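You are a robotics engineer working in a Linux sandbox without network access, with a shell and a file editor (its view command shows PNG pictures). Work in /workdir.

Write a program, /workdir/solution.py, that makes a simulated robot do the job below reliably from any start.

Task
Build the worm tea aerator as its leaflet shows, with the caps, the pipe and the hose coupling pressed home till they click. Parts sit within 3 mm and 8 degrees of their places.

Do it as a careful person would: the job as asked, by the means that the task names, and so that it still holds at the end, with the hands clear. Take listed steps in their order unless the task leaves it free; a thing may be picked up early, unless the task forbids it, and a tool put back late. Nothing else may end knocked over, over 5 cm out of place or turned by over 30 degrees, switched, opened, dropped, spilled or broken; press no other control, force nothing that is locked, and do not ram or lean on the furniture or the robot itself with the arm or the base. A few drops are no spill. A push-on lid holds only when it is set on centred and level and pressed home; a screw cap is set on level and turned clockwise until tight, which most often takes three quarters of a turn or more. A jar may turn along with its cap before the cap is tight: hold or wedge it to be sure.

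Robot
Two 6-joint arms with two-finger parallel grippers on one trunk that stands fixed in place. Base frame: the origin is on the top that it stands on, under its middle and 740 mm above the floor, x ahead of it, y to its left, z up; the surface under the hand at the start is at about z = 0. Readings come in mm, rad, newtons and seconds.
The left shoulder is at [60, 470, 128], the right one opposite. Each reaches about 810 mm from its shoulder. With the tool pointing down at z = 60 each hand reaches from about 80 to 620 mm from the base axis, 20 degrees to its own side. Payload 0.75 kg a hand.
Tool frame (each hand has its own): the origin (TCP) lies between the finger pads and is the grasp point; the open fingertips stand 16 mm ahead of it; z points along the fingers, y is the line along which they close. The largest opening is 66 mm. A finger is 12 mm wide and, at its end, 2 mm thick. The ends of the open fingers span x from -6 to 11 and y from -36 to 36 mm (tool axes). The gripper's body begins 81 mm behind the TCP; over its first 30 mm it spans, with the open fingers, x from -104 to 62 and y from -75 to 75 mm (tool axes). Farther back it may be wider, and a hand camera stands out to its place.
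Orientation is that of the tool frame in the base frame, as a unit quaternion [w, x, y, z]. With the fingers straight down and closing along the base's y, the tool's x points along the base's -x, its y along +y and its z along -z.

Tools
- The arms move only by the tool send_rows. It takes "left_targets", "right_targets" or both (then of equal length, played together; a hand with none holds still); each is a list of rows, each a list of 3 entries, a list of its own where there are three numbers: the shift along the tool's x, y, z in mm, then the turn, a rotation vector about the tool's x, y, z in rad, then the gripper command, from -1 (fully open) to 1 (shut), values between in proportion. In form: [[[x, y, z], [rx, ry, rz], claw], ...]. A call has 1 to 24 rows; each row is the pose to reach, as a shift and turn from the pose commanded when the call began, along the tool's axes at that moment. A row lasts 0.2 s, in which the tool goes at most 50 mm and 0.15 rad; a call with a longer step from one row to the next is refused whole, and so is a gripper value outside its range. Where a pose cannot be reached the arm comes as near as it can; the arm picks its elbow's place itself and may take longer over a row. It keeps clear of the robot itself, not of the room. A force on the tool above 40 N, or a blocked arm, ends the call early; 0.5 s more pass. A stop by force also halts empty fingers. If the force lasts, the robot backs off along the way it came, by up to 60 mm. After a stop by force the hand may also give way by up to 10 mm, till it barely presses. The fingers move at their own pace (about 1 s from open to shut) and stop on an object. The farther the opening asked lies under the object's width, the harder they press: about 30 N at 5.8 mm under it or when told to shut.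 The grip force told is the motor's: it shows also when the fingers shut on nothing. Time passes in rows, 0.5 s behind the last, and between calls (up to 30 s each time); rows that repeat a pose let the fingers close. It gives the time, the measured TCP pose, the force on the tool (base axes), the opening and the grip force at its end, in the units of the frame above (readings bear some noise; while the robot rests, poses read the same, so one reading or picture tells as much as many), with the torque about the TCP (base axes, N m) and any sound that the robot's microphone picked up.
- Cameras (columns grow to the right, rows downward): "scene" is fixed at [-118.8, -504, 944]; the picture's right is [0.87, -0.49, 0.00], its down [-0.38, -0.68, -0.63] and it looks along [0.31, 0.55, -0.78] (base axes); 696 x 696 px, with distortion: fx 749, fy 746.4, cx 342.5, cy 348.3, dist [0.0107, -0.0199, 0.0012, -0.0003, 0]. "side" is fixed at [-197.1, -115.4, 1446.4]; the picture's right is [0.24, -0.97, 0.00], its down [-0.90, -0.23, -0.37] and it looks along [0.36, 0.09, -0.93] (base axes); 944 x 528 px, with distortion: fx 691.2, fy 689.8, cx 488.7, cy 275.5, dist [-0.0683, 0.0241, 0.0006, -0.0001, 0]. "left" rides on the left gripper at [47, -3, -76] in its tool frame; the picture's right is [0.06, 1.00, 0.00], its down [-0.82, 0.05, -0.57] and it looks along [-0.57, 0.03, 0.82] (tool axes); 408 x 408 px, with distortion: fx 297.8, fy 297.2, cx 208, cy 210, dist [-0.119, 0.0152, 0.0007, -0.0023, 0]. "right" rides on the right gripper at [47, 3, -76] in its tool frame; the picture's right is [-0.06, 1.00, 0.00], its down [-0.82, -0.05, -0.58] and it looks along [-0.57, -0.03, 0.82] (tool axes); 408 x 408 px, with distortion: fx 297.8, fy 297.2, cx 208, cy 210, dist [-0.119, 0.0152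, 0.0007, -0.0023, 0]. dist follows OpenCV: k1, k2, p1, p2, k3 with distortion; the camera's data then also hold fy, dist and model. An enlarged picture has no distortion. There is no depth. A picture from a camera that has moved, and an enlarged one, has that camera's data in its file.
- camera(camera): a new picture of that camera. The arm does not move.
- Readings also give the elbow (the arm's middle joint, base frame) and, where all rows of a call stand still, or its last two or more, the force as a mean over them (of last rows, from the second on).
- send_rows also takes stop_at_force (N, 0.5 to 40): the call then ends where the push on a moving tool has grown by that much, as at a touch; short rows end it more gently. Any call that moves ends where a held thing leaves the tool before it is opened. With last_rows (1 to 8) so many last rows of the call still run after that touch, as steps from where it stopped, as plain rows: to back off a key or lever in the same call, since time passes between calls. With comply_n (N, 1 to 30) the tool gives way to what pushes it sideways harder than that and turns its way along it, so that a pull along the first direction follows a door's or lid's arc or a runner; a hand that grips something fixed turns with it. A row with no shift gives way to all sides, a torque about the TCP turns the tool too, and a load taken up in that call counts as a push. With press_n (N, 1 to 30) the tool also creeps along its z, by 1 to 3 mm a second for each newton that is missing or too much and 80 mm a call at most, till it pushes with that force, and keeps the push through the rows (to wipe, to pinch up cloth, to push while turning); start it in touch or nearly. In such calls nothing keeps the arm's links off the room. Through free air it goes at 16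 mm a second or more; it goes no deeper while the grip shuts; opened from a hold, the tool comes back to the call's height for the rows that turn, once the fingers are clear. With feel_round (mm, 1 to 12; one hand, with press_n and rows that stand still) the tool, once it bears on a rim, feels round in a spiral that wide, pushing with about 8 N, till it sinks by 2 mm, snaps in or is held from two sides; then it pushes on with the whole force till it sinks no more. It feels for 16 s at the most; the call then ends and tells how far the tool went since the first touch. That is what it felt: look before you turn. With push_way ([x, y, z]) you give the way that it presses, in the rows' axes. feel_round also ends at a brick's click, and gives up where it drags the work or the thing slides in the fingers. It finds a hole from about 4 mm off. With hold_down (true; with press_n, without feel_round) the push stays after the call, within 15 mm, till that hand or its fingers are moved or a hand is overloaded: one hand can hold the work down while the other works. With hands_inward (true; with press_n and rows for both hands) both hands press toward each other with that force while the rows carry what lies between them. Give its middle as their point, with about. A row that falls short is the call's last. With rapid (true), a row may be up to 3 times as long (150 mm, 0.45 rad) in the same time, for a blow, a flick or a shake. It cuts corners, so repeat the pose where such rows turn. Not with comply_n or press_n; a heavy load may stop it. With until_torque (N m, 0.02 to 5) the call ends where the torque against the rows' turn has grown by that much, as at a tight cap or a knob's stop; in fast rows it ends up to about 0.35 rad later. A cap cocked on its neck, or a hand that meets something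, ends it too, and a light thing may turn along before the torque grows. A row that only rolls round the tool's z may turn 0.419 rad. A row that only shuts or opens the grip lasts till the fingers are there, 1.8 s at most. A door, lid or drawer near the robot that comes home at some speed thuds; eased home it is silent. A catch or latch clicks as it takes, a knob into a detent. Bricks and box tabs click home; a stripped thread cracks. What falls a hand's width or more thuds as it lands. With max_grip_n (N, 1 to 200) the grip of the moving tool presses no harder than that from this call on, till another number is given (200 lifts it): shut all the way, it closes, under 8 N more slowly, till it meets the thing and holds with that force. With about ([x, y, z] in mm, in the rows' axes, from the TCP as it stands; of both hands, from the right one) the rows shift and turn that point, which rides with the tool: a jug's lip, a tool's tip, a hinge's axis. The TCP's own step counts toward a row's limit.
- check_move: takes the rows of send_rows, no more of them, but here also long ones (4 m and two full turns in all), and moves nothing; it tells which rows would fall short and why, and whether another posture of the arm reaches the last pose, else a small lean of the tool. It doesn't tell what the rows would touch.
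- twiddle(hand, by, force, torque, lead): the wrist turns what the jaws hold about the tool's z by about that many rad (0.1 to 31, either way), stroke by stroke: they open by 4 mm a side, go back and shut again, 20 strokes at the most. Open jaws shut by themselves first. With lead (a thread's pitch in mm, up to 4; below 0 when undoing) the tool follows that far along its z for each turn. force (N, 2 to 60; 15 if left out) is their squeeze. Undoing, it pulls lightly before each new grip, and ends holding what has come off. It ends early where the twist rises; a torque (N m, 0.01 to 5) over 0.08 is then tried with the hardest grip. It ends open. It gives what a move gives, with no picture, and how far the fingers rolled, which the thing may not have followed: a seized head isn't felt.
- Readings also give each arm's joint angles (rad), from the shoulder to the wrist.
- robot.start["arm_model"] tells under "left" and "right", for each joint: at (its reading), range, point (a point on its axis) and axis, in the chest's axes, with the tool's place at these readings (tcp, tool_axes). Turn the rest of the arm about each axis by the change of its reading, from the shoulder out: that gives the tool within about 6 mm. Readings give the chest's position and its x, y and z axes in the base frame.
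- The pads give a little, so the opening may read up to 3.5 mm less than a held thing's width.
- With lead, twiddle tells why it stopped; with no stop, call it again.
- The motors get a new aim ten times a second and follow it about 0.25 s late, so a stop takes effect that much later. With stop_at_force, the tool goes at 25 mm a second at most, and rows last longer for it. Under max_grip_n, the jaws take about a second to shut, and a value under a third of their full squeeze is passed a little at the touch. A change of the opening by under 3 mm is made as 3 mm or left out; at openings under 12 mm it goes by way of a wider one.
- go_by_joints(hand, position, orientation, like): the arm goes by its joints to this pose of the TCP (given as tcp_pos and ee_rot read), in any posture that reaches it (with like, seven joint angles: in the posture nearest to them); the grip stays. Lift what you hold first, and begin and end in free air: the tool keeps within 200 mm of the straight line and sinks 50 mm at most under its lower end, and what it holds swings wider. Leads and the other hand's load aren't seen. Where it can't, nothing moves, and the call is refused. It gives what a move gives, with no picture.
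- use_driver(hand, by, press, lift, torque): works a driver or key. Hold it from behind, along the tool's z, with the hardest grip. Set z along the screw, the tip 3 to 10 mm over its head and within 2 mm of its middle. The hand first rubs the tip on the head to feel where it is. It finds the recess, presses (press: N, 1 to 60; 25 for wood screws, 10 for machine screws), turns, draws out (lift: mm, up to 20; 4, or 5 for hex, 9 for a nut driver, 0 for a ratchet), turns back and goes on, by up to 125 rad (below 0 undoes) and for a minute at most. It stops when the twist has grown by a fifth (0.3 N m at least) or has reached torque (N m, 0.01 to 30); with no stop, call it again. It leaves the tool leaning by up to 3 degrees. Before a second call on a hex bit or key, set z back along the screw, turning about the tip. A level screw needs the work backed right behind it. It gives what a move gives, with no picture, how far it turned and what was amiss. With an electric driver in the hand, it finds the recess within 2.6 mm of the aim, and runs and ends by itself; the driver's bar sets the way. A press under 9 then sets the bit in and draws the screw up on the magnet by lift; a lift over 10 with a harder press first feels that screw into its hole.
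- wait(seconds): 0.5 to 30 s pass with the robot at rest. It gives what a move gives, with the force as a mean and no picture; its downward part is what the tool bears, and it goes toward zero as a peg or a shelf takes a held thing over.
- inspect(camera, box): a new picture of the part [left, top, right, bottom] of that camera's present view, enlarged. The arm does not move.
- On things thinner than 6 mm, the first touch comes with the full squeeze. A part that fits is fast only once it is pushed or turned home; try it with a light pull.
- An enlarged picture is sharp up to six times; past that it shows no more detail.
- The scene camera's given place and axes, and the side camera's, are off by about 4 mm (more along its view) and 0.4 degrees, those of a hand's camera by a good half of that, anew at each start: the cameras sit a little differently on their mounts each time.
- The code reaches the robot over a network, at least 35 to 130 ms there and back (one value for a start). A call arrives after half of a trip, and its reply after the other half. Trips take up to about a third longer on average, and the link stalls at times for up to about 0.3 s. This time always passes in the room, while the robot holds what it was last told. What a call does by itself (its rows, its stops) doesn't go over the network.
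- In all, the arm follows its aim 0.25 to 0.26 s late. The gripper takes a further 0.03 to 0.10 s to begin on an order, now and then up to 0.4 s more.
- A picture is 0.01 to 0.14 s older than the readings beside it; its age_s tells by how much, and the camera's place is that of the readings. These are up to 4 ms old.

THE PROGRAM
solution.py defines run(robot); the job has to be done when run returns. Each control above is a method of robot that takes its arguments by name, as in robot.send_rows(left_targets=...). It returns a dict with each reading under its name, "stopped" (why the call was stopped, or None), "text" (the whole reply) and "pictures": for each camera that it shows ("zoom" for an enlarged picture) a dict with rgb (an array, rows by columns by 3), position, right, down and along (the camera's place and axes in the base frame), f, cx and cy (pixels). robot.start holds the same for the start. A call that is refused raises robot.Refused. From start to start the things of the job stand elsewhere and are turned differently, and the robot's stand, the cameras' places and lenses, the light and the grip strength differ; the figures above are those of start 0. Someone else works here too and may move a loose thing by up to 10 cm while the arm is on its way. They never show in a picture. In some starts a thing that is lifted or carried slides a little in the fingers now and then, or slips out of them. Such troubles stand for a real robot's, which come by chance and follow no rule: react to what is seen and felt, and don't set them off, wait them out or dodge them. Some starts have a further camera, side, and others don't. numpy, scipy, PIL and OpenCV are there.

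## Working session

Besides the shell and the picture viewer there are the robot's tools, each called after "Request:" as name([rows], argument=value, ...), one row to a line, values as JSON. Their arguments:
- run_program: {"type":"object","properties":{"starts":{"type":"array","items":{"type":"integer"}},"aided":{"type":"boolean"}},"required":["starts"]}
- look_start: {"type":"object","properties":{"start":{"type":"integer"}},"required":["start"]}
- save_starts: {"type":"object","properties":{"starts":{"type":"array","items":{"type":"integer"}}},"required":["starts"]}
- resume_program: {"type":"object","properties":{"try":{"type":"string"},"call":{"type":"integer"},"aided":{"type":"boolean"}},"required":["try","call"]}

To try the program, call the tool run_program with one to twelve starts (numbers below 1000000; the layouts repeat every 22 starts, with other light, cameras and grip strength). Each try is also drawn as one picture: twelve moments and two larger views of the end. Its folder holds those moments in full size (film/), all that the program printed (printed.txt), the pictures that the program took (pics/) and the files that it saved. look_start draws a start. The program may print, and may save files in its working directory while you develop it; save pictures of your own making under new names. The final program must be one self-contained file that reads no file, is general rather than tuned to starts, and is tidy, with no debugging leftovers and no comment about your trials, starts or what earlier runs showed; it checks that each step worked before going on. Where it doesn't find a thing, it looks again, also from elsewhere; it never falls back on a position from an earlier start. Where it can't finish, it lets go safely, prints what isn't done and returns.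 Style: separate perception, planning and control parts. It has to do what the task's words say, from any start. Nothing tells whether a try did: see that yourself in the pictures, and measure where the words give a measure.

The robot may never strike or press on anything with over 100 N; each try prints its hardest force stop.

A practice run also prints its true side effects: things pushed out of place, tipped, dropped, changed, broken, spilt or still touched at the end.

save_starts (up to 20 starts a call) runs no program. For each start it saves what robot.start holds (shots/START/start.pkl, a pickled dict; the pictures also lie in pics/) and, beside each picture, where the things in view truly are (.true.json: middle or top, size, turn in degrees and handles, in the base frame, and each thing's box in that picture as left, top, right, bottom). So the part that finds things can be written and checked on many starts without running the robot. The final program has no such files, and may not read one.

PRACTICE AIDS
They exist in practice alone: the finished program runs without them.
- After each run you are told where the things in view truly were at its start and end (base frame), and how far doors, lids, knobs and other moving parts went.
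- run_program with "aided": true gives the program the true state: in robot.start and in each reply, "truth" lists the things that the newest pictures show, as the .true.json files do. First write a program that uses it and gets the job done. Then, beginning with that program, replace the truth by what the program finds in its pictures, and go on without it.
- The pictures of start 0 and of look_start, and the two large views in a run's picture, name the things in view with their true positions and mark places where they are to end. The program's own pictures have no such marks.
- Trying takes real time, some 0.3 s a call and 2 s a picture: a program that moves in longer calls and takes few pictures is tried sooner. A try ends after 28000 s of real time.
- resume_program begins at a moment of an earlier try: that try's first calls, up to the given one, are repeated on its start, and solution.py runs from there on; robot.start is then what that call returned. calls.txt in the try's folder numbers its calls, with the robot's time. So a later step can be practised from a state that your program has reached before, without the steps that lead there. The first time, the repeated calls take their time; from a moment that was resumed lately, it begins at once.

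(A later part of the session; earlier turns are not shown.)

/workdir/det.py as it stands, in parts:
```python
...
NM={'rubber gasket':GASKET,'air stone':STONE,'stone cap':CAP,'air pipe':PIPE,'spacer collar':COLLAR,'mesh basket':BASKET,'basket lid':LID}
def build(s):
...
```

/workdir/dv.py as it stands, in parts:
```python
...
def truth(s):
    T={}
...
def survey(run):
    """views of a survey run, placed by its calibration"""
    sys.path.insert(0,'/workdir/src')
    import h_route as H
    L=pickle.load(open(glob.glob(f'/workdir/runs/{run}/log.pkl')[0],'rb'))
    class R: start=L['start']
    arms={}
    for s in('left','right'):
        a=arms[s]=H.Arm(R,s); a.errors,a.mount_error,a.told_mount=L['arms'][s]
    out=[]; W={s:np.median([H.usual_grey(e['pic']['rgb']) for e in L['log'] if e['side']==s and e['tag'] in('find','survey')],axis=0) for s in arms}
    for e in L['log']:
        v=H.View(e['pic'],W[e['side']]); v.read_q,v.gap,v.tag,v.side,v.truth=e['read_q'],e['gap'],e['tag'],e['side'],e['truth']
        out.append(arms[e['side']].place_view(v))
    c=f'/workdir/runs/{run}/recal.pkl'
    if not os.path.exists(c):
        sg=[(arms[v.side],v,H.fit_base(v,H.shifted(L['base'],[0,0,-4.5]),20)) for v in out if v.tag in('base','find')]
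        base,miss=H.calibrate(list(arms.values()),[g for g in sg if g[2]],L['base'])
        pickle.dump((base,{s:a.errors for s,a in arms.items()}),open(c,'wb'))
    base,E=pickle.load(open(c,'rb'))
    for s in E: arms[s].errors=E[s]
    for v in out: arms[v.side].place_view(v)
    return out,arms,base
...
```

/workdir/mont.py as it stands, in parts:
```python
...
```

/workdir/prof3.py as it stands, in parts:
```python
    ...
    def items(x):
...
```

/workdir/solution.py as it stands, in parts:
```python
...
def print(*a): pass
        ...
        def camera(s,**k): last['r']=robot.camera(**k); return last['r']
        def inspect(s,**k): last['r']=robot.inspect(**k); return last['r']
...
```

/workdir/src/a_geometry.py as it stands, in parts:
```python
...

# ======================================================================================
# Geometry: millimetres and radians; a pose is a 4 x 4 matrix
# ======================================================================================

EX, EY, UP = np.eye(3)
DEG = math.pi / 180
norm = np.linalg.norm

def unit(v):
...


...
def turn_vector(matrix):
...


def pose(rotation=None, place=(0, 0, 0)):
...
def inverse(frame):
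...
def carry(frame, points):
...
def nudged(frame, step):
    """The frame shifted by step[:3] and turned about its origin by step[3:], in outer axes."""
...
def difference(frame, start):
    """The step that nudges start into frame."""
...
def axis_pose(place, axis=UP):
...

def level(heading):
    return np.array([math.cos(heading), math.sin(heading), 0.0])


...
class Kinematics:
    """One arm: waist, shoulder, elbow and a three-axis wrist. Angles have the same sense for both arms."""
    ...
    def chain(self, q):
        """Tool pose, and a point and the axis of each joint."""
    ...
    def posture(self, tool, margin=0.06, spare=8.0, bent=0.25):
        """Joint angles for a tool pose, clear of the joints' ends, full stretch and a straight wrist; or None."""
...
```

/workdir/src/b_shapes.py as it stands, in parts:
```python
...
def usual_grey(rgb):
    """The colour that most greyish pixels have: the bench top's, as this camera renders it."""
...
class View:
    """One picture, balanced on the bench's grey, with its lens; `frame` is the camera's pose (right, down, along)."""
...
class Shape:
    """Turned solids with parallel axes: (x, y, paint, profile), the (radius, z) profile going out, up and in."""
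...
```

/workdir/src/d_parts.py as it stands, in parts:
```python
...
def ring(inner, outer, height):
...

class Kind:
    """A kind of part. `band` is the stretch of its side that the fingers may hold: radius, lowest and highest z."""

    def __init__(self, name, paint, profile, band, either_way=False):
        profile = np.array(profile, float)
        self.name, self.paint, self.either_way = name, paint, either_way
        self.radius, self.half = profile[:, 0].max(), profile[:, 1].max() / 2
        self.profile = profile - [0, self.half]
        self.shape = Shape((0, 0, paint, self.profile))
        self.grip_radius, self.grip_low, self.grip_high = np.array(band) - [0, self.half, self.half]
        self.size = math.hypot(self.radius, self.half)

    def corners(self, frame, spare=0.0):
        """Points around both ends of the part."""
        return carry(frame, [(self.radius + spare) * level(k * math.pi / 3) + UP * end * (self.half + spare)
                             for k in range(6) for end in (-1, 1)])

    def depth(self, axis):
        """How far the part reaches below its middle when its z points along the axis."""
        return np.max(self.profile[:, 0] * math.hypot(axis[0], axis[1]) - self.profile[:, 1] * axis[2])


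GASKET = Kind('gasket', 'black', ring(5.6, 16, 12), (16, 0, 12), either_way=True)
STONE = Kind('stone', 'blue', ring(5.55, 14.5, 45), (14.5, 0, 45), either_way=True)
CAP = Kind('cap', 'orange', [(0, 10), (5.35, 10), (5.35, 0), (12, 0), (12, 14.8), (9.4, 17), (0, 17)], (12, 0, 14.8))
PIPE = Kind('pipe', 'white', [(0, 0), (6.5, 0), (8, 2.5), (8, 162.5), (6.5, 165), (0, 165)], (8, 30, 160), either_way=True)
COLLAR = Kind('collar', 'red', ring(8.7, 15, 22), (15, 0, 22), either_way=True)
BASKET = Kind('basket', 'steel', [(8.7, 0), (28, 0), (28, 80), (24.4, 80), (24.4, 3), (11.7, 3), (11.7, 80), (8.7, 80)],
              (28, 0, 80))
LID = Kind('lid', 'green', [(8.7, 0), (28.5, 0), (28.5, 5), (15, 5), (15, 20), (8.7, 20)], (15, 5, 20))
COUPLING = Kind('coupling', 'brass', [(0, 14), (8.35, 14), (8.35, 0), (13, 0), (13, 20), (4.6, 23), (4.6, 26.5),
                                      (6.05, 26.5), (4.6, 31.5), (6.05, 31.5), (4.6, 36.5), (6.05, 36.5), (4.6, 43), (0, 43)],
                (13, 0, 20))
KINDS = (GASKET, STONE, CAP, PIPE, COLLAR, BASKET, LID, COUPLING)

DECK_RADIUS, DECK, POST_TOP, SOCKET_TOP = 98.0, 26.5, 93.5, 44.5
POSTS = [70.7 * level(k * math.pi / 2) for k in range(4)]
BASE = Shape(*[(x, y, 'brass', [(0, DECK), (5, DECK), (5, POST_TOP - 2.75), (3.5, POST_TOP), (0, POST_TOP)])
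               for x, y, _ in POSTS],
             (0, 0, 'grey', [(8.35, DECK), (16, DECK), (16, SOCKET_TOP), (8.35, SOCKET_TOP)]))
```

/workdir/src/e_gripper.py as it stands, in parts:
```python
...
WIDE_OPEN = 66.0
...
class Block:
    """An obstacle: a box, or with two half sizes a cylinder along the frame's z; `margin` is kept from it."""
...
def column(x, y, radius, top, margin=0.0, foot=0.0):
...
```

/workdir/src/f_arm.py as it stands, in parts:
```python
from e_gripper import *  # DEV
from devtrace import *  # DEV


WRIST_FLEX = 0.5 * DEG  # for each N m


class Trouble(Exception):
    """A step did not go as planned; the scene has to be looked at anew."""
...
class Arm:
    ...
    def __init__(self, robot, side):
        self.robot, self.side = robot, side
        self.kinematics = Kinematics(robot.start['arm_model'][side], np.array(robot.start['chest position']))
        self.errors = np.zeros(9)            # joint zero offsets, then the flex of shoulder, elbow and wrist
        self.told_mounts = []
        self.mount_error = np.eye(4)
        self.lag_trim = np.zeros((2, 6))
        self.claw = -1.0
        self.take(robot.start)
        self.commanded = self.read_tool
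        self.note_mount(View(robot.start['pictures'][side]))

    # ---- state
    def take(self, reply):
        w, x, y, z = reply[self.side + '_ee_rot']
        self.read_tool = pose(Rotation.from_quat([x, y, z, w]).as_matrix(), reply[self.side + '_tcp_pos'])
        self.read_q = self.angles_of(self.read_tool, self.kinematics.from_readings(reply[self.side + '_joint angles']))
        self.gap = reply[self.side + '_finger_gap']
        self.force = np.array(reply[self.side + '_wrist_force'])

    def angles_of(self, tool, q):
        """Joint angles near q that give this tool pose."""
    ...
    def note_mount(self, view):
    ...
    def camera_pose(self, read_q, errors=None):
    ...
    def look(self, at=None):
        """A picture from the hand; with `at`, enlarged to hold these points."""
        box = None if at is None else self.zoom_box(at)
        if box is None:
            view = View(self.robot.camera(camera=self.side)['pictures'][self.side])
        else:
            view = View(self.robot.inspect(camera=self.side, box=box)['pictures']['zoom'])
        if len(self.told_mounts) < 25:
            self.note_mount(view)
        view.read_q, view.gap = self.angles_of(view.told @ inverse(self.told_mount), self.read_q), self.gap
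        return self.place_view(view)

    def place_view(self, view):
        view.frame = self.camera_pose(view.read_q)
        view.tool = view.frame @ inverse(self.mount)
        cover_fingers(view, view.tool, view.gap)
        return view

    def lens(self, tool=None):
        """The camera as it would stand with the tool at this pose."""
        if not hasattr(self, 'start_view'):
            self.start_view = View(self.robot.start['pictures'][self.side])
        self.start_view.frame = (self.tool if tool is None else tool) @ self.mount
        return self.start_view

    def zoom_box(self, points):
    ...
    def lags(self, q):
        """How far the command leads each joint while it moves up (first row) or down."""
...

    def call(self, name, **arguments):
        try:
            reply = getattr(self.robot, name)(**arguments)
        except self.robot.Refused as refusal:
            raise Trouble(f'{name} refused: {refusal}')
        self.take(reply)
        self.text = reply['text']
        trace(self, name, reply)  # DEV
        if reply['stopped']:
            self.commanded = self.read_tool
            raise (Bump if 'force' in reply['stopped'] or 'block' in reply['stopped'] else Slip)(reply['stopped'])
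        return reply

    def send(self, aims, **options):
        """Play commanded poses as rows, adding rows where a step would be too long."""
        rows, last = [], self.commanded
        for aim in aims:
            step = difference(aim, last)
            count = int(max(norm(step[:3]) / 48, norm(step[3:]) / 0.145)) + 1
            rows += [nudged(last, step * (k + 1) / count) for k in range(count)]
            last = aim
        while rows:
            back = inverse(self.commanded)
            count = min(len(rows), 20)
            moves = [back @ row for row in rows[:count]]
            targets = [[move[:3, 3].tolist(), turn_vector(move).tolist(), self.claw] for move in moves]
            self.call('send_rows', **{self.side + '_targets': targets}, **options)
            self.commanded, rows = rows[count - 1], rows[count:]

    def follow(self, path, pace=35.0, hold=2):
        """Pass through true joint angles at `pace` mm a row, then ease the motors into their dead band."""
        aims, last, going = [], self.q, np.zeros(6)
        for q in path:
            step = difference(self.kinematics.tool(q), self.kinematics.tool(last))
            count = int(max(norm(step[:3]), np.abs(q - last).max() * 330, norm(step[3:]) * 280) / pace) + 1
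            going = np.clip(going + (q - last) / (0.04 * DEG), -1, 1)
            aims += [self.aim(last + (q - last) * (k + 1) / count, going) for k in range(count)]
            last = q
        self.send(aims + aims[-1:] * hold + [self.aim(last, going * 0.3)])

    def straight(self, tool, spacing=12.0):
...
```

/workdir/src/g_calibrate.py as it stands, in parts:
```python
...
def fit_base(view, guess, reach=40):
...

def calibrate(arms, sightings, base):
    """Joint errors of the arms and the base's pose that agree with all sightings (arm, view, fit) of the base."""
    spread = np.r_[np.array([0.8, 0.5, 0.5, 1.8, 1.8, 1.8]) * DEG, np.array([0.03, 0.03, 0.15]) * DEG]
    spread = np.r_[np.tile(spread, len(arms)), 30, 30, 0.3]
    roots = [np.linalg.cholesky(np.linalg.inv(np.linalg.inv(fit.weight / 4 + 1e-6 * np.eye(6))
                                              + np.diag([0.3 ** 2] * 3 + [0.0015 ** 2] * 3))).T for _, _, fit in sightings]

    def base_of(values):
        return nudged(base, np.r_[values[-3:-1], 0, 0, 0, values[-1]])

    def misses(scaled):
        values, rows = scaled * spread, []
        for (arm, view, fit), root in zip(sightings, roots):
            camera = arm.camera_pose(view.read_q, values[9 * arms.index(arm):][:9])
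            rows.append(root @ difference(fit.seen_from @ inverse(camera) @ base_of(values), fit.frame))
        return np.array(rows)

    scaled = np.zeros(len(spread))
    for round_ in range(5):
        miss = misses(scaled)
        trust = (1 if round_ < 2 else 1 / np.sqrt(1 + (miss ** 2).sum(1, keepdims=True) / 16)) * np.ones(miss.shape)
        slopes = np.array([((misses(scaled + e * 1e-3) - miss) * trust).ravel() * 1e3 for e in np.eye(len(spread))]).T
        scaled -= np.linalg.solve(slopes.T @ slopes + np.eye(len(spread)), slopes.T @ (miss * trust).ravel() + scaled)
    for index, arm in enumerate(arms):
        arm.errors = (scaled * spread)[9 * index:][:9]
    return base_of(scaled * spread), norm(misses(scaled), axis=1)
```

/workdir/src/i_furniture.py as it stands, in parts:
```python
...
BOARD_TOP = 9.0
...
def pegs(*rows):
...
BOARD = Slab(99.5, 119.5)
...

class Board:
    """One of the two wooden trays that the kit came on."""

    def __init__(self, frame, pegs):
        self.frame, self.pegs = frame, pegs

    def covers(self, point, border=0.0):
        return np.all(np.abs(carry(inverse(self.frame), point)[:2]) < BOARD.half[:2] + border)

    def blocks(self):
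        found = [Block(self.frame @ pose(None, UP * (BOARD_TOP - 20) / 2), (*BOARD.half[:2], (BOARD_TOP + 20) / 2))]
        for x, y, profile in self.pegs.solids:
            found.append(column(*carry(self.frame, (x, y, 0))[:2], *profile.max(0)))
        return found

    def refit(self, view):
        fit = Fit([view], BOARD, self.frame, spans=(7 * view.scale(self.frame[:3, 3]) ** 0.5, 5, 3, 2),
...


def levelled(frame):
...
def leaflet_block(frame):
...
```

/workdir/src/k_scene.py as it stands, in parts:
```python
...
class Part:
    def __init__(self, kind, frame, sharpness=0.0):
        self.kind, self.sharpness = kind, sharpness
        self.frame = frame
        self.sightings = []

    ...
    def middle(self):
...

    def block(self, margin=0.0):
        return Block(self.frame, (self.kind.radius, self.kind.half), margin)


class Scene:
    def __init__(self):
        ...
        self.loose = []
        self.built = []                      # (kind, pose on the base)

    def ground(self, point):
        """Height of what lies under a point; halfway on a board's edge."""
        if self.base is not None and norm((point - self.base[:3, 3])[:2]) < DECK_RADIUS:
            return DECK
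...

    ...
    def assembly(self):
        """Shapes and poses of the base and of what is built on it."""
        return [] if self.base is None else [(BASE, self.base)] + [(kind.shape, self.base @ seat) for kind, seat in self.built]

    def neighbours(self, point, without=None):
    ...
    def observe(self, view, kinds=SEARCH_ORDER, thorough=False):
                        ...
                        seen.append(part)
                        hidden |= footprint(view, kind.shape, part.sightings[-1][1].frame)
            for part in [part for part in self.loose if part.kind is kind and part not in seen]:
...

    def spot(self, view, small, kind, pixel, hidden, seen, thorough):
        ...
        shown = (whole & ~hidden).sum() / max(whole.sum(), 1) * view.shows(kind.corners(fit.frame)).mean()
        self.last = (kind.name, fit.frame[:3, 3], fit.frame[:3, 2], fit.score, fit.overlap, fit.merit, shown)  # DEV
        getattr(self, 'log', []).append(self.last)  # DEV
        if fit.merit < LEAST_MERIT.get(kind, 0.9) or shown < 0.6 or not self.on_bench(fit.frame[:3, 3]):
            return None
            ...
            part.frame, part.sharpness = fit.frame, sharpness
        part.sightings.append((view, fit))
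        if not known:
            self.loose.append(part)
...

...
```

View /workdir/start0/pics/000_scene.png

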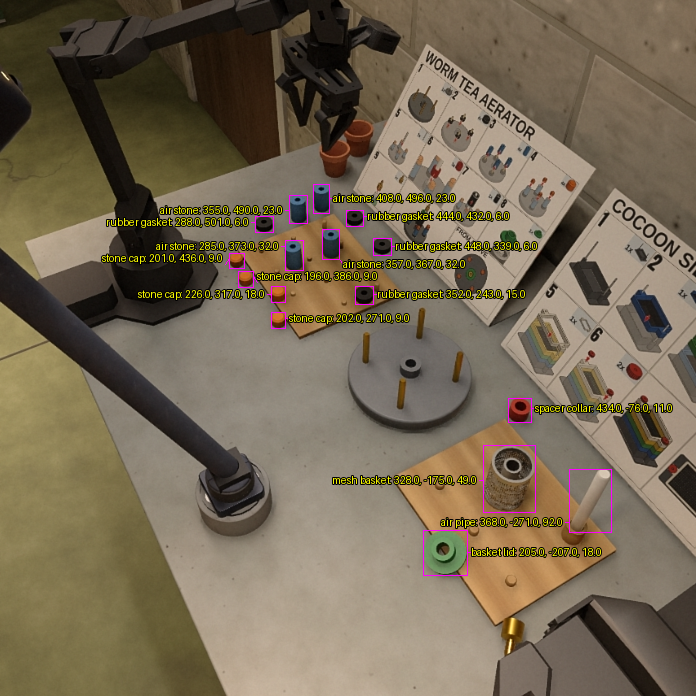

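```bash
cd /workdir && python3 -c "
from dv import *
for s in range(20):
    T=truth(s)
    print(s,' | '.join('%s %d,%d,%d t%d'%(t['name'].split()[-1][:4],*t['centre'],t['tilt']) for t in sorted(T,key=lambda t:t['name']) if t['name'] in ('rubber gasket','air stone','stone cap','air pipe','spacer collar','mesh basket','basket lid')))
"
```

```text
0 pipe 368,-271,92 t0 | ston 408,496,23 t0 | ston 357,367,32 t0 | ston 355,490,23 t0 | ston 285,373,32 t0 | lid 205,-207,18 t19 | bask 328,-175,49 t0 | gask 288,501,6 t0 | gask 448,339,6 t0 | gask 444,432,6 t0 | gask 352,243,15 t0 | coll 434,-76,11 t0 | cap 201,436,9 t0 | cap 196,386,9 t0 | cap 202,271,9 t0 | cap 226,317,18 t0
1 pipe 400,-343,92 t0 | ston 508,397,14 t90 | ston 468,147,23 t0 | ston 430,259,32 t0 | ston 418,358,32 t0 | lid 252,-236,17 t16 | bask 429,-159,49 t0 | gask 406,415,13 t30 | gask 374,280,15 t0 | gask 495,309,6 t0 | gask 365,197,15 t0 | coll 420,-404,16 t24 | cap 311,141,9 t0 | cap 292,273,18 t0 | cap 289,435,9 t0 | cap 254,141,9 t0
2 pipe 382,-390,92 t0 | ston 322,315,32 t0 | ston 350,239,32 t0 | ston 432,379,23 t0 | ston 403,227,32 t0 | lid 209,-333,16 t13 | bask 346,-205,49 t0 | gask 454,200,6 t0 | gask 322,397,6 t0 | gask 321,185,15 t0 | gask 437,112,6 t0 | coll 281,-287,20 t0 | cap 274,312,18 t0 | cap 225,255,18 t0 | cap 269,393,9 t0 | cap 171,145,9 t180
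3 pipe 405,-335,92 t0 | ston 326,436,23 t0 | ston 434,237,23 t0 | ston 450,301,23 t0 | ston 323,142,15 t90 | lid 215,-333,16 t12 | bask 376,-262,49 t0 | gask 369,358,15 t0 | gask 340,294,15 t0 | gask 424,428,6 t0 | gask 427,149,6 t0 | coll 272,-168,17 t31 | cap 211,424,9 t0 | cap 203,144,9 t0 | cap 296,141,9 t0 | cap 197,348,9 t0
4 pipe 317,-358,92 t0 | ston 309,439,23 t0 | ston 407,299,23 t0 | ston 397,145,23 t0 | ston 343,235,32 t0 | lid 154,-276,16 t13 | bask 352,-198,49 t0 | gask 393,440,6 t0 | gask 344,301,15 t0 | gask 326,164,13 t29 | gask 268,361,15 t0 | coll 268,-330,20 t0 | cap 155,301,13 t29 | cap 145,205,9 t0 | cap 209,229,18 t0 | cap 216,341,18 t0
5 pipe 369,-413,92 t0 | ston 446,318,23 t0 | ston 426,392,23 t0 | ston 408,241,32 t0 | ston 349,153,32 t0 | lid 201,-202,15 t10 | bask 443,-293,40 t0 | gask 356,328,15 t0 | gask 342,266,15 t0 | gask 438,172,6 t0 | gask 304,387,6 t0 | coll 412,-462,16 t25 | cap 215,392,9 t0 | cap 197,252,9 t0 | cap 266,312,18 t0 | cap 424,86,9 t0
6 pipe 384,-402,92 t0 | ston 357,191,32 t0 | ston 342,400,23 t0 | ston 450,101,23 t0 | ston 309,242,32 t0 | lid 201,-327,17 t16 | bask 389,-221,49 t0 | gask 453,247,6 t0 | gask 431,308,10 t17 | gask 305,97,6 t0 | gask 374,104,10 t17 | coll 284,-273,20 t0 | cap 199,232,9 t0 | cap 202,346,9 t0 | cap 252,402,9 t180 | cap 196,132,9 t0
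7 pipe 375,-395,92 t0 | ston 459,234,14 t90 | ston 406,388,23 t0 | ston 350,211,32 t0 | ston 453,317,23 t0 | lid 195,-277,15 t11 | bask 394,-239,49 t0 | gask 347,402,6 t0 | gask 295,201,15 t0 | gask 459,96,6 t0 | gask 363,109,11 t20 | coll 228,-388,20 t0 | cap 197,214,9 t0 | cap 231,381,9 t0 | cap 223,286,18 t0 | cap 200,124,9 t0
8 pipe 385,-363,92 t0 | ston 445,278,14 t90 | ston 455,150,14 t90 | ston 307,303,32 t0 | ston 447,95,23 t0 | lid 240,-193,19 t0 | bask 351,-183,49 t0 | gask 355,327,15 t0 | gask 385,393,6 t0 | gask 421,249,13 t28 | gask 290,196,15 t0 | coll 381,-452,11 t0 | cap 224,317,18 t0 | cap 263,128,18 t0 | cap 176,211,9 t180 | cap 198,90,9 t0
9 pipe 425,-395,92 t0 | ston 390,228,32 t0 | ston 375,299,32 t0 | ston 447,186,32 t0 | ston 507,329,23 t0 | lid 279,-316,19 t0 | bask 482,-308,46 t15 | gask 505,165,6 t0 | gask 431,110,11 t22 | gask 336,183,15 t0 | gask 372,99,6 t0 | coll 247,-204,11 t0 | cap 253,379,9 t0 | cap 288,91,9 t0 | cap 281,332,18 t0 | cap 254,254,13 t29
10 pipe 328,-370,92 t0 | ston 286,443,23 t0 | ston 409,286,14 t90 | ston 414,360,23 t0 | ston 370,154,23 t0 | lid 261,-351,19 t0 | bask 301,-153,45 t13 | gask 340,221,15 t0 | gask 246,208,15 t0 | gask 343,453,6 t0 | gask 409,417,6 t0 | coll 224,-147,15 t90 | cap 179,444,9 t0 | cap 152,298,9 t0 | cap 193,243,18 t0 | cap 174,172,18 t0
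11 pipe 426,-394,92 t0 | ston 488,261,23 t0 | ston 505,188,15 t90 | ston 509,339,23 t0 | ston 362,395,23 t0 | lid 256,-348,16 t14 | bask 488,-184,45 t13 | gask 416,292,15 t0 | gask 426,365,13 t30 | gask 347,283,15 t0 | gask 364,114,13 t29 | coll 264,-226,16 t23 | cap 247,165,9 t0 | cap 256,102,9 t0 | cap 279,380,9 t0 | cap 309,192,18 t0
12 pipe 425,-395,92 t0 | ston 394,380,23 t0 | ston 333,393,23 t0 | ston 349,230,32 t0 | ston 505,177,23 t0 | lid 245,-204,15 t11 | bask 421,-213,49 t0 | gask 451,310,15 t0 | gask 475,392,6 t0 | gask 499,238,6 t0 | gask 371,112,12 t24 | coll 249,-390,11 t0 | cap 273,270,18 t0 | cap 246,324,9 t0 | cap 427,91,9 t0 | cap 318,301,18 t0
13 pipe 410,-383,92 t0 | ston 470,438,23 t0 | ston 424,291,32 t0 | ston 506,342,23 t0 | ston 352,449,23 t0 | lid 360,-316,19 t0 | bask 484,-263,45 t12 | gask 428,362,15 t0 | gask 365,196,15 t0 | gask 508,278,6 t0 | gask 500,168,6 t0 | coll 267,-171,16 t27 | cap 248,411,9 t0 | cap 291,238,18 t0 | cap 318,378,18 t0 | cap 250,300,9 t0
14 pipe 426,-278,92 t0 | ston 444,449,32 t0 | ston 495,423,23 t0 | ston 376,409,32 t0 | ston 430,247,32 t0 | lid 247,-280,15 t11 | bask 424,-228,49 t0 | gask 454,357,15 t0 | gask 403,196,6 t0 | gask 498,239,6 t0 | gask 371,279,15 t0 | coll 347,-118,20 t0 | cap 296,326,18 t0 | cap 260,479,9 t0 | cap 248,393,12 t90 | cap 302,230,18 t0
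15 pipe 369,-441,92 t0 | ston 311,343,14 t90 | ston 458,272,23 t0 | ston 450,131,14 t90 | ston 372,355,23 t0 | lid 215,-411,19 t0 | bask 376,-342,49 t0 | gask 374,63,12 t25 | gask 450,347,6 t0 | gask 434,202,6 t0 | gask 288,153,15 t0 | coll 273,-314,20 t0 | cap 276,74,18 t0 | cap 229,42,9 t0 | cap 228,195,18 t0 | cap 172,123,9 t180
16 pipe 311,-258,92 t0 | ston 395,499,23 t0 | ston 297,391,32 t0 | ston 282,456,32 t0 | ston 405,326,23 t0 | lid 203,-184,19 t0 | bask 281,-92,49 t0 | gask 406,440,6 t0 | gask 356,254,15 t0 | gask 274,215,13 t31 | gask 408,219,6 t0 | coll 176,-103,20 t0 | cap 147,279,9 t0 | cap 220,328,18 t0 | cap 151,212,9 t0 | cap 190,452,18 t0
17 pipe 408,-364,92 t0 | ston 461,439,23 t0 | ston 401,199,32 t0 | ston 397,442,23 t0 | ston 488,383,23 t0 | lid 246,-317,19 t0 | bask 377,-306,49 t0 | gask 353,173,15 t0 | gask 397,376,15 t0 | gask 502,263,6 t0 | gask 503,151,6 t0 | coll 418,-126,11 t0 | cap 249,343,9 t0 | cap 255,147,9 t0 | cap 246,413,9 t0 | cap 307,151,9 t0
18 pipe 331,-430,92 t0 | ston 394,86,14 t90 | ston 292,291,32 t0 | ston 283,157,32 t0 | ston 454,100,23 t0 | lid 232,-345,19 t0 | bask 376,-326,49 t0 | gask 455,327,6 t0 | gask 455,256,6 t0 | gask 297,401,6 t0 | gask 396,383,6 t0 | coll 201,-224,20 t0 | cap 169,209,9 t180 | cap 207,147,14 t34 | cap 229,393,9 t0 | cap 234,91,9 t0
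19 pipe 419,-337,92 t0 | ston 454,242,32 t0 | ston 377,440,14 t90 | ston 512,294,14 t90 | ston 502,196,14 t90 | lid 315,-155,19 t0 | bask 390,-241,49 t0 | gask 507,445,6 t0 | gask 365,321,15 t0 | gask 333,263,15 t0 | gask 482,393,6 t0 | coll 293,-408,11 t0 | cap 327,365,18 t0 | cap 251,358,9 t0 | cap 249,230,9 t0 | cap 263,141,9 t0
```

```bash
cd /workdir && python3 - <<'E'
import re
p='src/f_arm.py'; s=open(p).read()
s=s.replace('''WRIST_FLEX = 0.5 * DEG  # for each N m
''','''# ======================================================================================
# Control: one arm
# ======================================================================================

WRIST_FLEX = 0.5 * DEG                                          # for each N m
STIFFNESS = np.array([43.0, 265.0, 227.0, 10.4, 37.0, 10.4])    # of the joints' servos, N m a radian
''')
s=s.replace('''from devtrace import *  # DEV


''','''from devtrace import *  # DEV

''')
s=s.replace('''        self.told_mounts = []
        self.mount_error = np.eye(4)
''','''        self.told_mounts, self.greys = [], []
        self.mount_error = np.eye(4)
''')
s=s.replace('''        self.note_mount(View(robot.start['pictures'][side]))
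''','''        self.spare_view = View(robot.start['pictures'][side])
        self.note_mount(self.spare_view)
        self.heard = ''
''')
s=s.replace('''        self.force = np.array(reply[self.side + '_wrist_force'])
''','''        self.squeeze = abs(reply[self.side + '_gripper_force'])
        self.force = np.array(reply[self.side + '_wrist_force'])
''')
s=s.replace('''        if box is None:
            view = View(self.robot.camera(camera=self.side)['pictures'][self.side])
        else:
            view = View(self.robot.inspect(camera=self.side, box=box)['pictures']['zoom'])
        if len(self.told_mounts) < 25:
            self.note_mount(view)
        view.read_q, view.gap = self.angles_of(view.told @ inverse(self.told_mount), self.read_q), self.gap
        return self.place_view(view)
''','''        if box is None:
            reply = self.robot.camera(camera=self.side)
            picture = reply['pictures'][self.side]
            if len(self.greys) < 8:
                self.greys.append(usual_grey(picture['rgb']))
        else:
            reply = self.robot.inspect(camera=self.side, box=box)
            picture = reply['pictures']['zoom']
        view = View(picture, np.median(self.greys, axis=0))
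        if len(self.told_mounts) < 25:
            self.note_mount(view)
        view.arm, view.gap = self, self.gap
        view.read_q = self.angles_of(view.told @ inverse(self.told_mount), self.read_q)
        self.place_view(view)
        trace_view(view, reply)  # DEV
        return view
''')
s=s.replace('''        if not hasattr(self, 'start_view'):
            self.start_view = View(self.robot.start['pictures'][self.side])
        self.start_view.frame = (self.tool if tool is None else tool) @ self.mount
        return self.start_view
''','''        self.spare_view.frame = (self.tool if tool is None else tool) @ self.mount
        return self.spare_view
''')
i=s.index('    def call(self')
s=s[:i]+'''    def call(self, name, **arguments):
        try:
            reply = getattr(self.robot, name)(**arguments)
        except self.robot.Refused as refusal:
            raise Trouble(f'{name} refused: {refusal}')
        self.take(reply)
        self.heard += reply['text']
        trace(self, name, reply)  # DEV
        if reply['stopped']:
            self.commanded = self.read_tool
            raise (Bump if 'force' in reply['stopped'] or 'block' in reply['stopped'] else Slip)(reply['stopped'])
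        return reply

    def send(self, aims, **options):
        """Play commanded poses as rows, adding rows where a step would be too long."""
        rows, last = [], self.commanded
        for aim in aims:
            step = difference(aim, last)
            count = int(max(norm(step[:3]) / 48, norm(step[3:]) / 0.145)) + 1
            rows += [nudged(last, step * (k + 1) / count) for k in range(count)]
            last = aim
        while rows:
            back = inverse(self.commanded)
            count = len(rows) if len(rows) <= 24 else min(24, len(rows) - 6)
            moves = [back @ row for row in rows[:count]]
            targets = [[move[:3, 3].tolist(), turn_vector(move).tolist(), self.claw] for move in moves]
            self.call('send_rows', **{self.side + '_targets': targets}, **options)
            self.commanded, rows = rows[count - 1], rows[count:]

    def follow(self, path, pace=30.0, pause=0, free=True):
        """Pass through true joint angles at `pace` mm a row, then ease the motors into their dead band.

        In `free` air, what each joint then lacks is its lag in this posture, and is allowed for from then on."""
        aims, start, last, going = [], self.q, self.q, np.zeros(6)
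        for q in path:
            step = difference(self.kinematics.tool(q), self.kinematics.tool(last))
            count = int(max(norm(step[:3]), np.abs(q - last).max() * 330, norm(step[3:]) * 280) / pace) + 1
            going = np.clip(going + (q - last) / (0.04 * DEG), -1, 1)
            aims += [self.aim(last + (q - last) * min((k + 1) / count, 1), going) for k in range(count + pause)]
            last = q
        self.send(aims + aims[-1:] * (3 - pause) + [self.aim(last, going * 0.3)])
        trace_move(self, start, last, going, free)  # DEV
        if free:
            lack = np.clip(last - self.q, -0.5 * DEG, 0.5 * DEG)
            self.lag_trim += 0.8 * lack * np.array([going > 0.9, going < -0.9])
            self.lag_trim = np.clip(self.lag_trim, -0.8 * DEG, 0.8 * DEG)

    def straight(self, tool, spacing=12.0):
        """Joint angles along the straight way to a tool pose."""
        start = self.tool
        step = difference(tool, start)
        count = int(max(norm(step[:3]), 150 * norm(step[3:])) / spacing) + 1
        path = [self.q]
        for k in range(count):
            q = self.kinematics.posture(nudged(start, step * (k + 1) / count), margin=0.02, spare=1.0, bent=0.1)
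            if q is None or np.abs(q - path[-1]).max() > 1.0:
                raise Trouble('the straight way leaves the reach')
            path.append(q)
        return path[1:]

    def line(self, tool, pace=13.0, free=True):
        self.follow(self.straight(tool, min(pace * 0.95, 12.0)), pace, free=free)

    def settle(self, tool, point, tolerance, pace=13.0):
        """Bring a point that rides on the tool to its place: within `tolerance` sideways, twice that in height."""
        for _ in range(6):
            miss = (carry(self.tool, point) - carry(tool, point)) * [1, 1, 0.5]
            if norm(miss) < tolerance and norm(difference(self.tool, tool)[3:]) < 0.015:
                return
            self.line(tool, pace)

    def yielding(self, q, point, force):
        """How far the joints give way when the tool's point pushes with a force."""
        tool, points, axes = self.kinematics.chain(q)
        return np.cross(axes, carry(tool, point) - points) @ force / 1000 / STIFFNESS

    def push(self, q, point, forces):
        """Press with one force after another, a row each, at the posture q."""
        self.send([self.aim(q + self.yielding(q, point, force), np.zeros(6)) for force in forces])

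    def set_gap(self, gap):
        self.claw = float(np.clip(1 - 2 * gap / WIDE_OPEN, -1, 1))
        self.send([self.commanded])
'''
open(p,'w').write(s)

p='src/g_calibrate.py'; s=open(p).read()
i=s.index('def calibrate(')
s=s[:i]+'''class Sighting:
    """A fitted pose, tied to the joint readings at which it was seen; of a round part only the place counts."""

    def __init__(self, view, fit, whole=False):
        self.arm, self.read_q = view.arm, view.read_q
        self.in_camera = inverse(fit.seen_from) @ fit.frame
        doubt = np.linalg.inv(fit.weight / 4 + 1e-4 * np.eye(6)) + np.diag([0.3 ** 2] * 3 + [0.0015 ** 2] * 3)
        self.weight = np.linalg.inv(doubt)
        if not whole:
            sight = fit.frame[:3, 3] - view.eye
            self.weight = np.zeros((6, 6))
            self.weight[:3, :3] = np.linalg.inv(doubt[:3, :3] + np.outer(sight, sight) * 0.015 ** 2)

    def frame(self, errors=None):
        return self.arm.camera_pose(self.read_q, errors) @ self.in_camera


JOINT_DOUBT = np.array([0.8, 0.5, 0.5, 1.8, 1.8, 1.8, 0.03, 0.03, 0.15]) * DEG


def calibrate(arms, marks):
    """Set the arms' errors to agree with all sightings of the marks: (pose, its doubt, sightings). Returns their poses."""
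    spread = np.concatenate([JOINT_DOUBT] * len(arms) + [doubt for _, doubt, _ in marks])
    scaled, first = np.zeros(len(spread)), 9 * len(arms)
    for robust in (False, True, True, True, True):
        values, normal, pull = scaled * spread, np.eye(len(spread)), -scaled
        for index, (frame, _, sightings) in enumerate(marks):
            of_mark = slice(first + 6 * index, first + 6 * index + 6)
            for sighting in sightings:
                of_arm = slice(9 * arms.index(sighting.arm), 9 * arms.index(sighting.arm) + 9)
                seen = sighting.frame(values[of_arm])
                miss = difference(seen, nudged(frame, values[of_mark]))
                slopes = np.zeros((6, len(spread)))
                slopes[:, of_mark] = np.eye(6)
                slopes[:, of_arm] = np.array([difference(seen, sighting.frame(values[of_arm] + 1e-5 * e))
                                              for e in np.eye(9)]).T / 1e-5
                slopes *= spread
                weight = sighting.weight / (1 + robust * (miss @ sighting.weight @ miss) / 9)
                normal, pull = normal + slopes.T @ weight @ slopes, pull + slopes.T @ weight @ miss
        scaled = scaled + np.linalg.solve(normal, pull)
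    values = scaled * spread
    for index, arm in enumerate(arms):
        arm.errors = values[9 * index:9 * index + 9]
    return [nudged(frame, step) for (frame, _, _), step in zip(marks, values[first:].reshape(-1, 6))]
'''
open(p,'w').write(s)
E
cat > src/devtrace.py <<'E'
import pickle,time,numpy as np
np.set_printoptions(precision=2,suppress=True,linewidth=170)
LOG=dict(views=[],moves=[],calls=[],notes=[]); NOW=[0.0]; T0=time.time()
KNOWN=('left_','right_','time_s','chest','left joints','right joints')
def note(*a):
    s=' '.join(('%.2f'%x if isinstance(x,(float,np.floating)) else str(x)) for x in a)
    open('trace.txt','a').write('%6.1f c%d v%d %s\n'%(NOW[0],len(LOG['calls'])+len(LOG['views']),len(LOG['views'])-1,s))
def trace(arm,name,reply):
    NOW[0]=reply.get('time_s',0)
    LOG['calls'].append(dict(side=arm.side,t=NOW[0],read_q=arm.read_q,force=arm.force,gap=arm.gap,squeeze=arm.squeeze))
    extra=[l for l in reply['text'].split('\n') if not l.startswith(KNOWN)]
    if extra: note('   [%s %s] %s'%(arm.side,name,' | '.join(extra)))
def trace_move(arm,start,last,going,free):
    LOG['moves'].append(dict(side=arm.side,t=NOW[0],start=start,goal=last,q=arm.q,going=going,free=free,trim=arm.lag_trim.copy(),lags=arm.lags(last)))
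def trace_view(view,reply):
    pic={k:v for k,v in list(reply['pictures'].values())[0].items() if k!='rgb'}
    view.index=len(LOG['views'])
    LOG['views'].append(dict(side=view.arm.side,pic=pic,bench=view.bench_colour,read_q=view.read_q,gap=view.gap,frame=view.frame,tool=view.tool,truth=reply.get('truth'),marks=[],t=NOW[0]))
def mark(view,name,frame,*rest):
    if hasattr(view,'index') and LOG['views']: LOG['views'][view.index]['marks'].append((name,frame,*rest))
def dump(**k):
    pickle.dump(dict(LOG,**k),open('log.pkl','wb'))
E
ls runs/008_start1 runs/008_start1/pics | head -20; head -c 600 shots/0/pics/000_scene.true.json; python3 -c "
import sys; sys.path.insert(0,'src')
from dv import *
from a_geometry import *
S=start(0); k=Kinematics(S['arm_model']['left'],np.array(S['chest position'])); print(k.limits,k.bend); print([x for x in S if not x.startswith(('left','right'))])"
```

```text
runs/008_start1:
calls.txt
film
film.png
log.pkl
pics
printed.txt
recal.pkl
solution.py

runs/008_start1/pics:
000_left.json
000_left.png
000_right.json
000_right.png
000_scene.json
000_scene.png
000_side.json
000_side.png
007_left.json
{"time_s": 0.0, "things": [{"name": "rubber gasket", "centre": [288.0, 501.0, 6.0], "size": [32.0, 32.0, 12.0], "yaw": -148.0, "tilt": 0, "foot_top_z": [0.0, 12.0], "box": [255, 216, 273, 232]}, {"name": "air stone", "centre": [408.0, 496.0, 23.0], "size": [29.0, 29.0, 45.0], "yaw": 101.0, "tilt": 0, "foot_top_z": [0.0, 45.0], "box": [313, 184, 329, 213]}, {"name": "rubber gasket", "centre": [448.0, 339.0, 6.0], "size": [32.0, 32.0, 12.0], "yaw": 68.0, "tilt": 0, "foot_top_z": [0.0, 12.0], "box": [373, 238, 391, 255]}, {"name": "air stone", "centre": [357.0, 367.0, 32.0], "size": [29.0, 29.0, [[-3.05  3.05]
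 [-1.82  1.22]
 [ 0.03  3.11]
 [-3.05  3.05]
 [-1.83  2.2 ]
 [-3.05  3.05]] 0.1958674741556892
['stopped', 'text', 'time_s', 'chest position', 'chest axes', 'pictures', 'arm_model']
```

```bash
cd /workdir && python3 - <<'E'
p='src/a_geometry.py'; s=open(p).read()
s=s.replace('''def level(heading):''','''def framed(place, axis, toward):
    """Pose with z along the axis and x as near to `toward` as may be."""
    side = unit(np.cross(axis, toward))
    return pose(np.c_[np.cross(side, axis), side, axis], place)


def level(heading):''')
open(p,'w').write(s)

p='src/d_parts.py'; s=open(p).read()
i=s.index('class Kind:')
s=s[:i]+'''class Kind:
    """A kind of part. `band` is the stretch of its side that the fingers may hold: radius, lowest, best and highest z."""

    def __init__(self, name, paint, profile, band, either_way=False, squeeze=4.5, lean=25):
        profile = np.array(profile, float)
        self.name, self.paint, self.either_way = name, paint, either_way
        self.squeeze, self.lean = squeeze, lean * DEG
        self.radius, self.half = profile[:, 0].max(), profile[:, 1].max() / 2
        self.profile = profile - [0, self.half]
        self.shape = Shape((0, 0, paint, self.profile))
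        self.width = 2.0 * band[0]
        self.grip_low, self.grip_best, self.grip_high = np.array(band[1:]) - self.half
        self.size = math.hypot(self.radius, self.half)
        self.mouth = -UP * self.half
        self.balls = np.array([(*((self.radius - 2) * level(k * math.pi / 4) + UP * z), 2.5) for k in range(8)
                               for z in np.linspace(2 - self.half, self.half - 2, int(self.half / 9) + 2)])

    def corners(self, frame, spare=0.0):
        """Points around both ends of the part."""
        return carry(frame, [(self.radius + spare) * level(k * math.pi / 3) + UP * end * (self.half + spare)
                             for k in range(6) for end in (-1, 1)])

    def depth(self, axis):
        """How far the part reaches below its middle when its z points along the axis."""
        return np.max(self.profile[:, 0] * math.hypot(axis[0], axis[1]) - self.profile[:, 1] * axis[2])


GASKET = Kind('gasket', 'black', ring(5.6, 16, 12), (16, 0, 6, 12), either_way=True)
STONE = Kind('stone', 'blue', ring(5.55, 14.5, 45), (14.5, 0, 27, 45), either_way=True)
CAP = Kind('cap', 'orange', [(0, 10), (5.35, 10), (5.35, 0), (12, 0), (12, 14.8), (9.4, 17), (0, 17)],
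           (12, 0, 7.5, 14.8), squeeze=10)
PIPE = Kind('pipe', 'white', [(0, 0), (6.5, 0), (8, 2.5), (8, 162.5), (6.5, 165), (0, 165)],
            (8, 40, 100, 160), either_way=True, squeeze=10, lean=15)
COLLAR = Kind('collar', 'red', ring(8.7, 15, 22), (15, 0, 12, 22), either_way=True)
BASKET = Kind('basket', 'steel', [(8.7, 0), (28, 0), (28, 80), (24.4, 80), (24.4, 3), (11.7, 3), (11.7, 80), (8.7, 80)],
              (28, 0, 55, 80))
LID = Kind('lid', 'green', [(8.7, 0), (28.5, 0), (28.5, 5), (15, 5), (15, 20), (8.7, 20)], (15, 5, 13, 20))
COUPLING = Kind('coupling', 'brass', [(0, 14), (8.35, 14), (8.35, 0), (13, 0), (13, 20), (4.6, 23), (4.6, 26.5),
                                      (6.05, 26.5), (4.6, 31.5), (6.05, 31.5), (4.6, 36.5), (6.05, 36.5), (4.6, 43), (0, 43)],
                (13, 0, 10, 20), squeeze=10)

DECK_RADIUS, DECK, POST_TOP, SOCKET_TOP, PIPE_TOP = 98.0, 26.5, 93.5, 44.5, 191.5
POSTS = [70.7 * level(k * math.pi / 2) for k in range(4)]


class Seat:
    """A part's place on the base: the height of its underside there, and where it first meets its post or socket."""

    def __init__(self, kind, place, bottom, entry, clicks=False):
        self.kind, self.clicks, self.travel = kind, clicks, entry - bottom
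        self.frame = pose(None, place + UP * (bottom + kind.half))
        self.on_post = bool(norm(place))
        self.top = bottom + 2 * kind.half

    def solid(self):
        return (*self.frame[:2, 3], self.kind.paint, self.kind.profile + [0, self.frame[2, 3]])


STEPS = [[Seat(GASKET, post, DECK, POST_TOP) for post in POSTS],
         [Seat(STONE, post, DECK + 12, POST_TOP) for post in POSTS],
         [Seat(CAP, post, DECK + 57, POST_TOP, clicks=True) for post in POSTS],
         [Seat(PIPE, 0 * UP, DECK, SOCKET_TOP, clicks=True)],
         [Seat(COLLAR, 0 * UP, SOCKET_TOP, PIPE_TOP)],
         [Seat(BASKET, 0 * UP, SOCKET_TOP + 22, PIPE_TOP)],
         [Seat(LID, 0 * UP, SOCKET_TOP + 102, PIPE_TOP)],
         [Seat(COUPLING, 0 * UP, PIPE_TOP - 14, PIPE_TOP, clicks=True)]]


def base_shape(built):
    """The socket, what shows of the posts, and the parts on their seats."""
    solids = [(0, 0, 'grey', np.array(ring(8.35, 16, SOCKET_TOP - DECK)) + [0, DECK])]
    for x, y, _ in POSTS:
        foot = max([DECK] + [seat.top for seat in built if np.allclose(seat.frame[:2, 3], (x, y))])
        if foot < POST_TOP:
            solids.append((x, y, 'brass', [(0, foot), (5, foot), (5, POST_TOP - 2.75), (3.5, POST_TOP), (0, POST_TOP)]))
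    return Shape(*solids, *[seat.solid() for seat in built])


BASE = base_shape([])
'''
open(p,'w').write(s)

p='src/i_furniture.py'; s=open(p).read()
s=s.replace('''    def blocks(self):
        found = [Block(self.frame @ pose(None, UP * (BOARD_TOP - 20) / 2), (*BOARD.half[:2], (BOARD_TOP + 20) / 2))]
        for x, y, profile in self.pegs.solids:
            found.append(column(*carry(self.frame, (x, y, 0))[:2], *profile.max(0)))
        return found
''','''    def slab(self):
        return Block(self.frame @ pose(None, UP * (BOARD_TOP - 20) / 2), (*BOARD.half[:2], (BOARD_TOP + 20) / 2))
''')
s=s.replace('''class Board:''','''def columns(shape, frame):
    """An obstacle for each solid of an upright shape."""
    return [column(*carry(frame, (x, y, 0))[:2], *profile.max(0), foot=profile[:, 1].min()) for x, y, profile in shape.solids]


class Board:''')
open(p,'w').write(s)

p='src/k_scene.py'; s=open(p).read()
s=s.replace('''        self.built = []                      # (kind, pose on the base)
''','''        self.built, self.base_shape = [], BASE

    def add_built(self, seat):
        self.built.append(seat)
        self.base_shape = base_shape(self.built)

    def floors(self):
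        """What parts can rest on, as obstacles."""
        return ([Block(pose(None, -100 * UP), (2000, 2000, 100)), column(*self.base[:2, 3], DECK_RADIUS, DECK)]
                + [board.slab() for board in self.boards])

    def things(self, without=None):
        """All other obstacles."""
        found = [column(0, 0, 55, 700)] + [column(60, y, r, top) for y in (-470, 470) for r, top in ((108, 22), (72, 165))]
        found += [leaflet_block(leaflet) for leaflet in self.leaflets] + [column(*pot[:2], 44, 70) for pot in self.pots]
        for shape, frame in self.assembly() + [(board.pegs, board.frame) for board in self.boards]:
            found += columns(shape, frame)
        for part in self.loose:
            if part is not without:
                found += part.blocks()
        return found

    def resting(self, part):
        """The part's pose put right by what it must rest on: level if nearly so, and touching table, board or deck."""
        axis = part.axis
        if abs(axis[2]) > math.cos(6 * DEG):
            axis = UP * np.sign(axis[2])
        elif abs(axis[2]) < math.sin(4 * DEG):
            axis = unit(axis * [1, 1, 0])
        lowest = part.middle[2] - part.kind.depth(axis)
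        floors = [DECK] if self.ground(part.middle) == DECK else (
            [BOARD_TOP] * any(board.covers(part.middle, 4) for board in self.boards)
            + [0.0] * (not any(board.covers(part.middle, -part.kind.size) for board in self.boards)))
        rise = min((floor - lowest for floor in floors), key=abs)
        return axis_pose(part.middle + UP * np.clip(rise, -4, 12), axis)
''')
s=s.replace('''        return [] if self.base is None else [(BASE, self.base)] + [(kind.shape, self.base @ seat) for kind, seat in self.built]
''','''        return [(self.base_shape, self.base)]
''')
s=s.replace('''"""Shapes and poses of the base and of what is built on it."""''','''"""Shape and pose of the base with what is built on it."""''')
s=s.replace('''        if self.base is not None and norm''','''        if norm''')
s=s.replace('''    def block(self, margin=0.0):
        return Block(self.frame, (self.kind.radius, self.kind.half), margin)
''','''    def blocks(self):
        if self.kind is LID:
            return [Block(self.frame @ pose(None, -7.5 * UP), (LID.radius, 2.5)), Block(self.frame, (LID.width / 2, LID.half))]
        return [Block(self.frame, (self.kind.radius, self.kind.half))]
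''')
s=s.replace("part.sightings[-1][1].frame","part.last_seen")
s=s.replace("        part.sightings.append((view, fit))\n","        part.last_seen = fit.frame\n        part.sightings.append(Sighting(view, fit))\n")
s=s.replace('''        self.last = (kind.name, fit.frame[:3, 3], fit.frame[:3, 2], fit.score, fit.overlap, fit.merit, shown)  # DEV
        getattr(self, 'log', []).append(self.last)  # DEV
''','''        mark(view, kind.name, fit.frame, fit.score, fit.overlap, fit.merit, shown)  # DEV
''')
s=s.replace("        self.frame = frame\n        self.sightings = []","        self.frame = self.last_seen = frame\n        self.sightings = []")
s+='''
    def calibrate(self, arms, base_sightings):
        """Correct the arms' readings by the base and by the parts, which stand on known heights."""
        parts = [part for part in self.loose if part.sightings]
        marks = [(self.base, [30, 30, 0.1, 0.001, 0.001, 0.3], base_sightings)]
        for part in parts:
            ground = self.ground(part.middle)
            if abs(part.axis[2]) > math.cos(8 * DEG) and ground in (0, BOARD_TOP):
                marks.append((pose(None, [*part.middle[:2], ground + part.kind.half]), [30, 30, 0.3, 0, 0, 0], part.sightings))
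            else:
                marks.append((pose(None, part.middle), [30, 30, 8, 0, 0, 0], part.sightings))
        base, *frames = calibrate(arms, marks)
        self.base = levelled(base)
        for part, frame in zip(parts, frames):
            part.frame = axis_pose(frame[:3, 3], part.axis)
'''
open(p,'w').write(s)
p='dv.py'; s=open(p).read()
s=s.replace("v.read_q,v.gap,v.tag,v.side,v.truth=e['read_q'],e['gap'],e['tag'],e['side'],e['truth']","v.read_q,v.gap,v.tag,v.side,v.truth,v.arm=e['read_q'],e['gap'],e['tag'],e['side'],e['truth'],arms[e['side']]")
open(p,'w').write(s)
E
cat > cal4.py <<'E'
from det import *
def err(s,sc):
    T=[t for t in truth(s) if t['name'] in NM and t['name']!='air pipe']; D=[]
    for t in T:
        c=np.array(t['centre']); P=[p for p in sc.loose if p.kind is NM[t['name']] and norm(p.middle-c)<25]
        if P: p=min(P,key=lambda p:norm(p.middle-c)); D.append(p.middle-c)
    D=np.array(D); return D.mean(0),D.std(0),np.abs(D).max(0)
for s in map(int,sys.argv[1:]):
    sc,V,arms,t=build(s)
    sg=[(v,fit_base(v,sc.base,20)) for v in V if v.tag in('base','find')]
    sg=[Sighting(v,f,True) for v,f in sg if f]
    print(s,'before',*err(s,sc)); t=time.time()
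    sc.calibrate(list(arms.values()),sg)
    print('   after',*err(s,sc),round(time.time()-t,1),[round(float(np.std([g.frame()[:3,3] for g in p.sightings],axis=0).max()),1) for p in sc.loose])
E
python3 cal4.py 0 2 7 > tmp/o1 2>&1 & python3 cal4.py 1 13 15 > tmp/o2 2>&1; wait; cat tmp/o1 tmp/o2
```

```text
0 before [-5.6   1.75 -1.04] [2.62 1.95 2.08] [8.16 5.61 5.15]
   after [-4.49  1.63 -0.28] [2.26 1.04 0.35] [6.68 3.44 1.12] 0.7 [1.0, 1.1, 2.9, 0.7, 0.7, 0.7, 1.2, 2.1, 0.5, 0.4, 2.7, 0.7, 1.0, 0.8, 1.6, 0.4]
2 before [ 2.01 -0.53 -1.84] [0.8  1.13 1.78] [3.24 2.48 4.48]
   after [ 2.32  0.56 -0.36] [0.63 0.45 0.7 ] [3.83 1.14 2.55] 0.9 [3.8, 1.2, 1.0, 2.1, 1.3, 0.3, 2.4, 0.6, 0.7, 1.7, 2.4, 2.2, 0.5, 0.5, 0.9]
7 before [ 4.23  3.32 -2.02] [3.28 1.44 1.21] [12.03  6.2   4.09]
   after [ 3.91  2.24 -0.32] [2.59 1.06 0.31] [10.09  3.93  1.03] 0.8 [0.0, 0.3, 0.9, 1.4, 1.0, 1.4, 1.2, 0.7, 0.7, 1.4, 0.6, 1.1, 0.9, 1.7, 0.5, 0.7, 0.6]
1 before [-4.2  -1.67 -0.98] [0.75 1.27 2.06] [5.84 3.63 4.88]
   after [-4.06 -1.41 -0.56] [0.44 0.37 0.91] [4.82 2.17 3.18] 0.8 [1.9, 0.8, 1.2, 1.6, 1.3, 2.6, 0.0, 0.7, 0.8, 0.5, 1.3, 0.6, 0.6, 0.6, 0.9, 0.8]
13 before [-3.32 -0.12 -1.84] [2.04 1.65 2.52] [6.45 3.95 6.54]
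   after [-4.49  0.08 -0.19] [1.82 0.92 1.83] [7.68 2.62 5.  ] 0.8 [0.0, 0.8, 1.1, 2.0, 1.2, 0.4, 0.4, 0.0, 0.6, 0.7, 0.7, 0.0, 1.0, 0.6, 0.6, 0.6]
15 before [-1.25 -4.34 -0.76] [3.31 2.39 2.03] [7.78 8.29 4.31]
   after [-0.81 -4.9  -0.27] [3.89 1.61 0.31] [8.88 6.95 1.13] 0.9 [1.5, 0.7, 2.7, 1.9, 0.9, 2.3, 1.2, 0.6, 1.3, 0.7, 1.7, 0.4, 0.4, 1.1, 0.5, 0.2]
```

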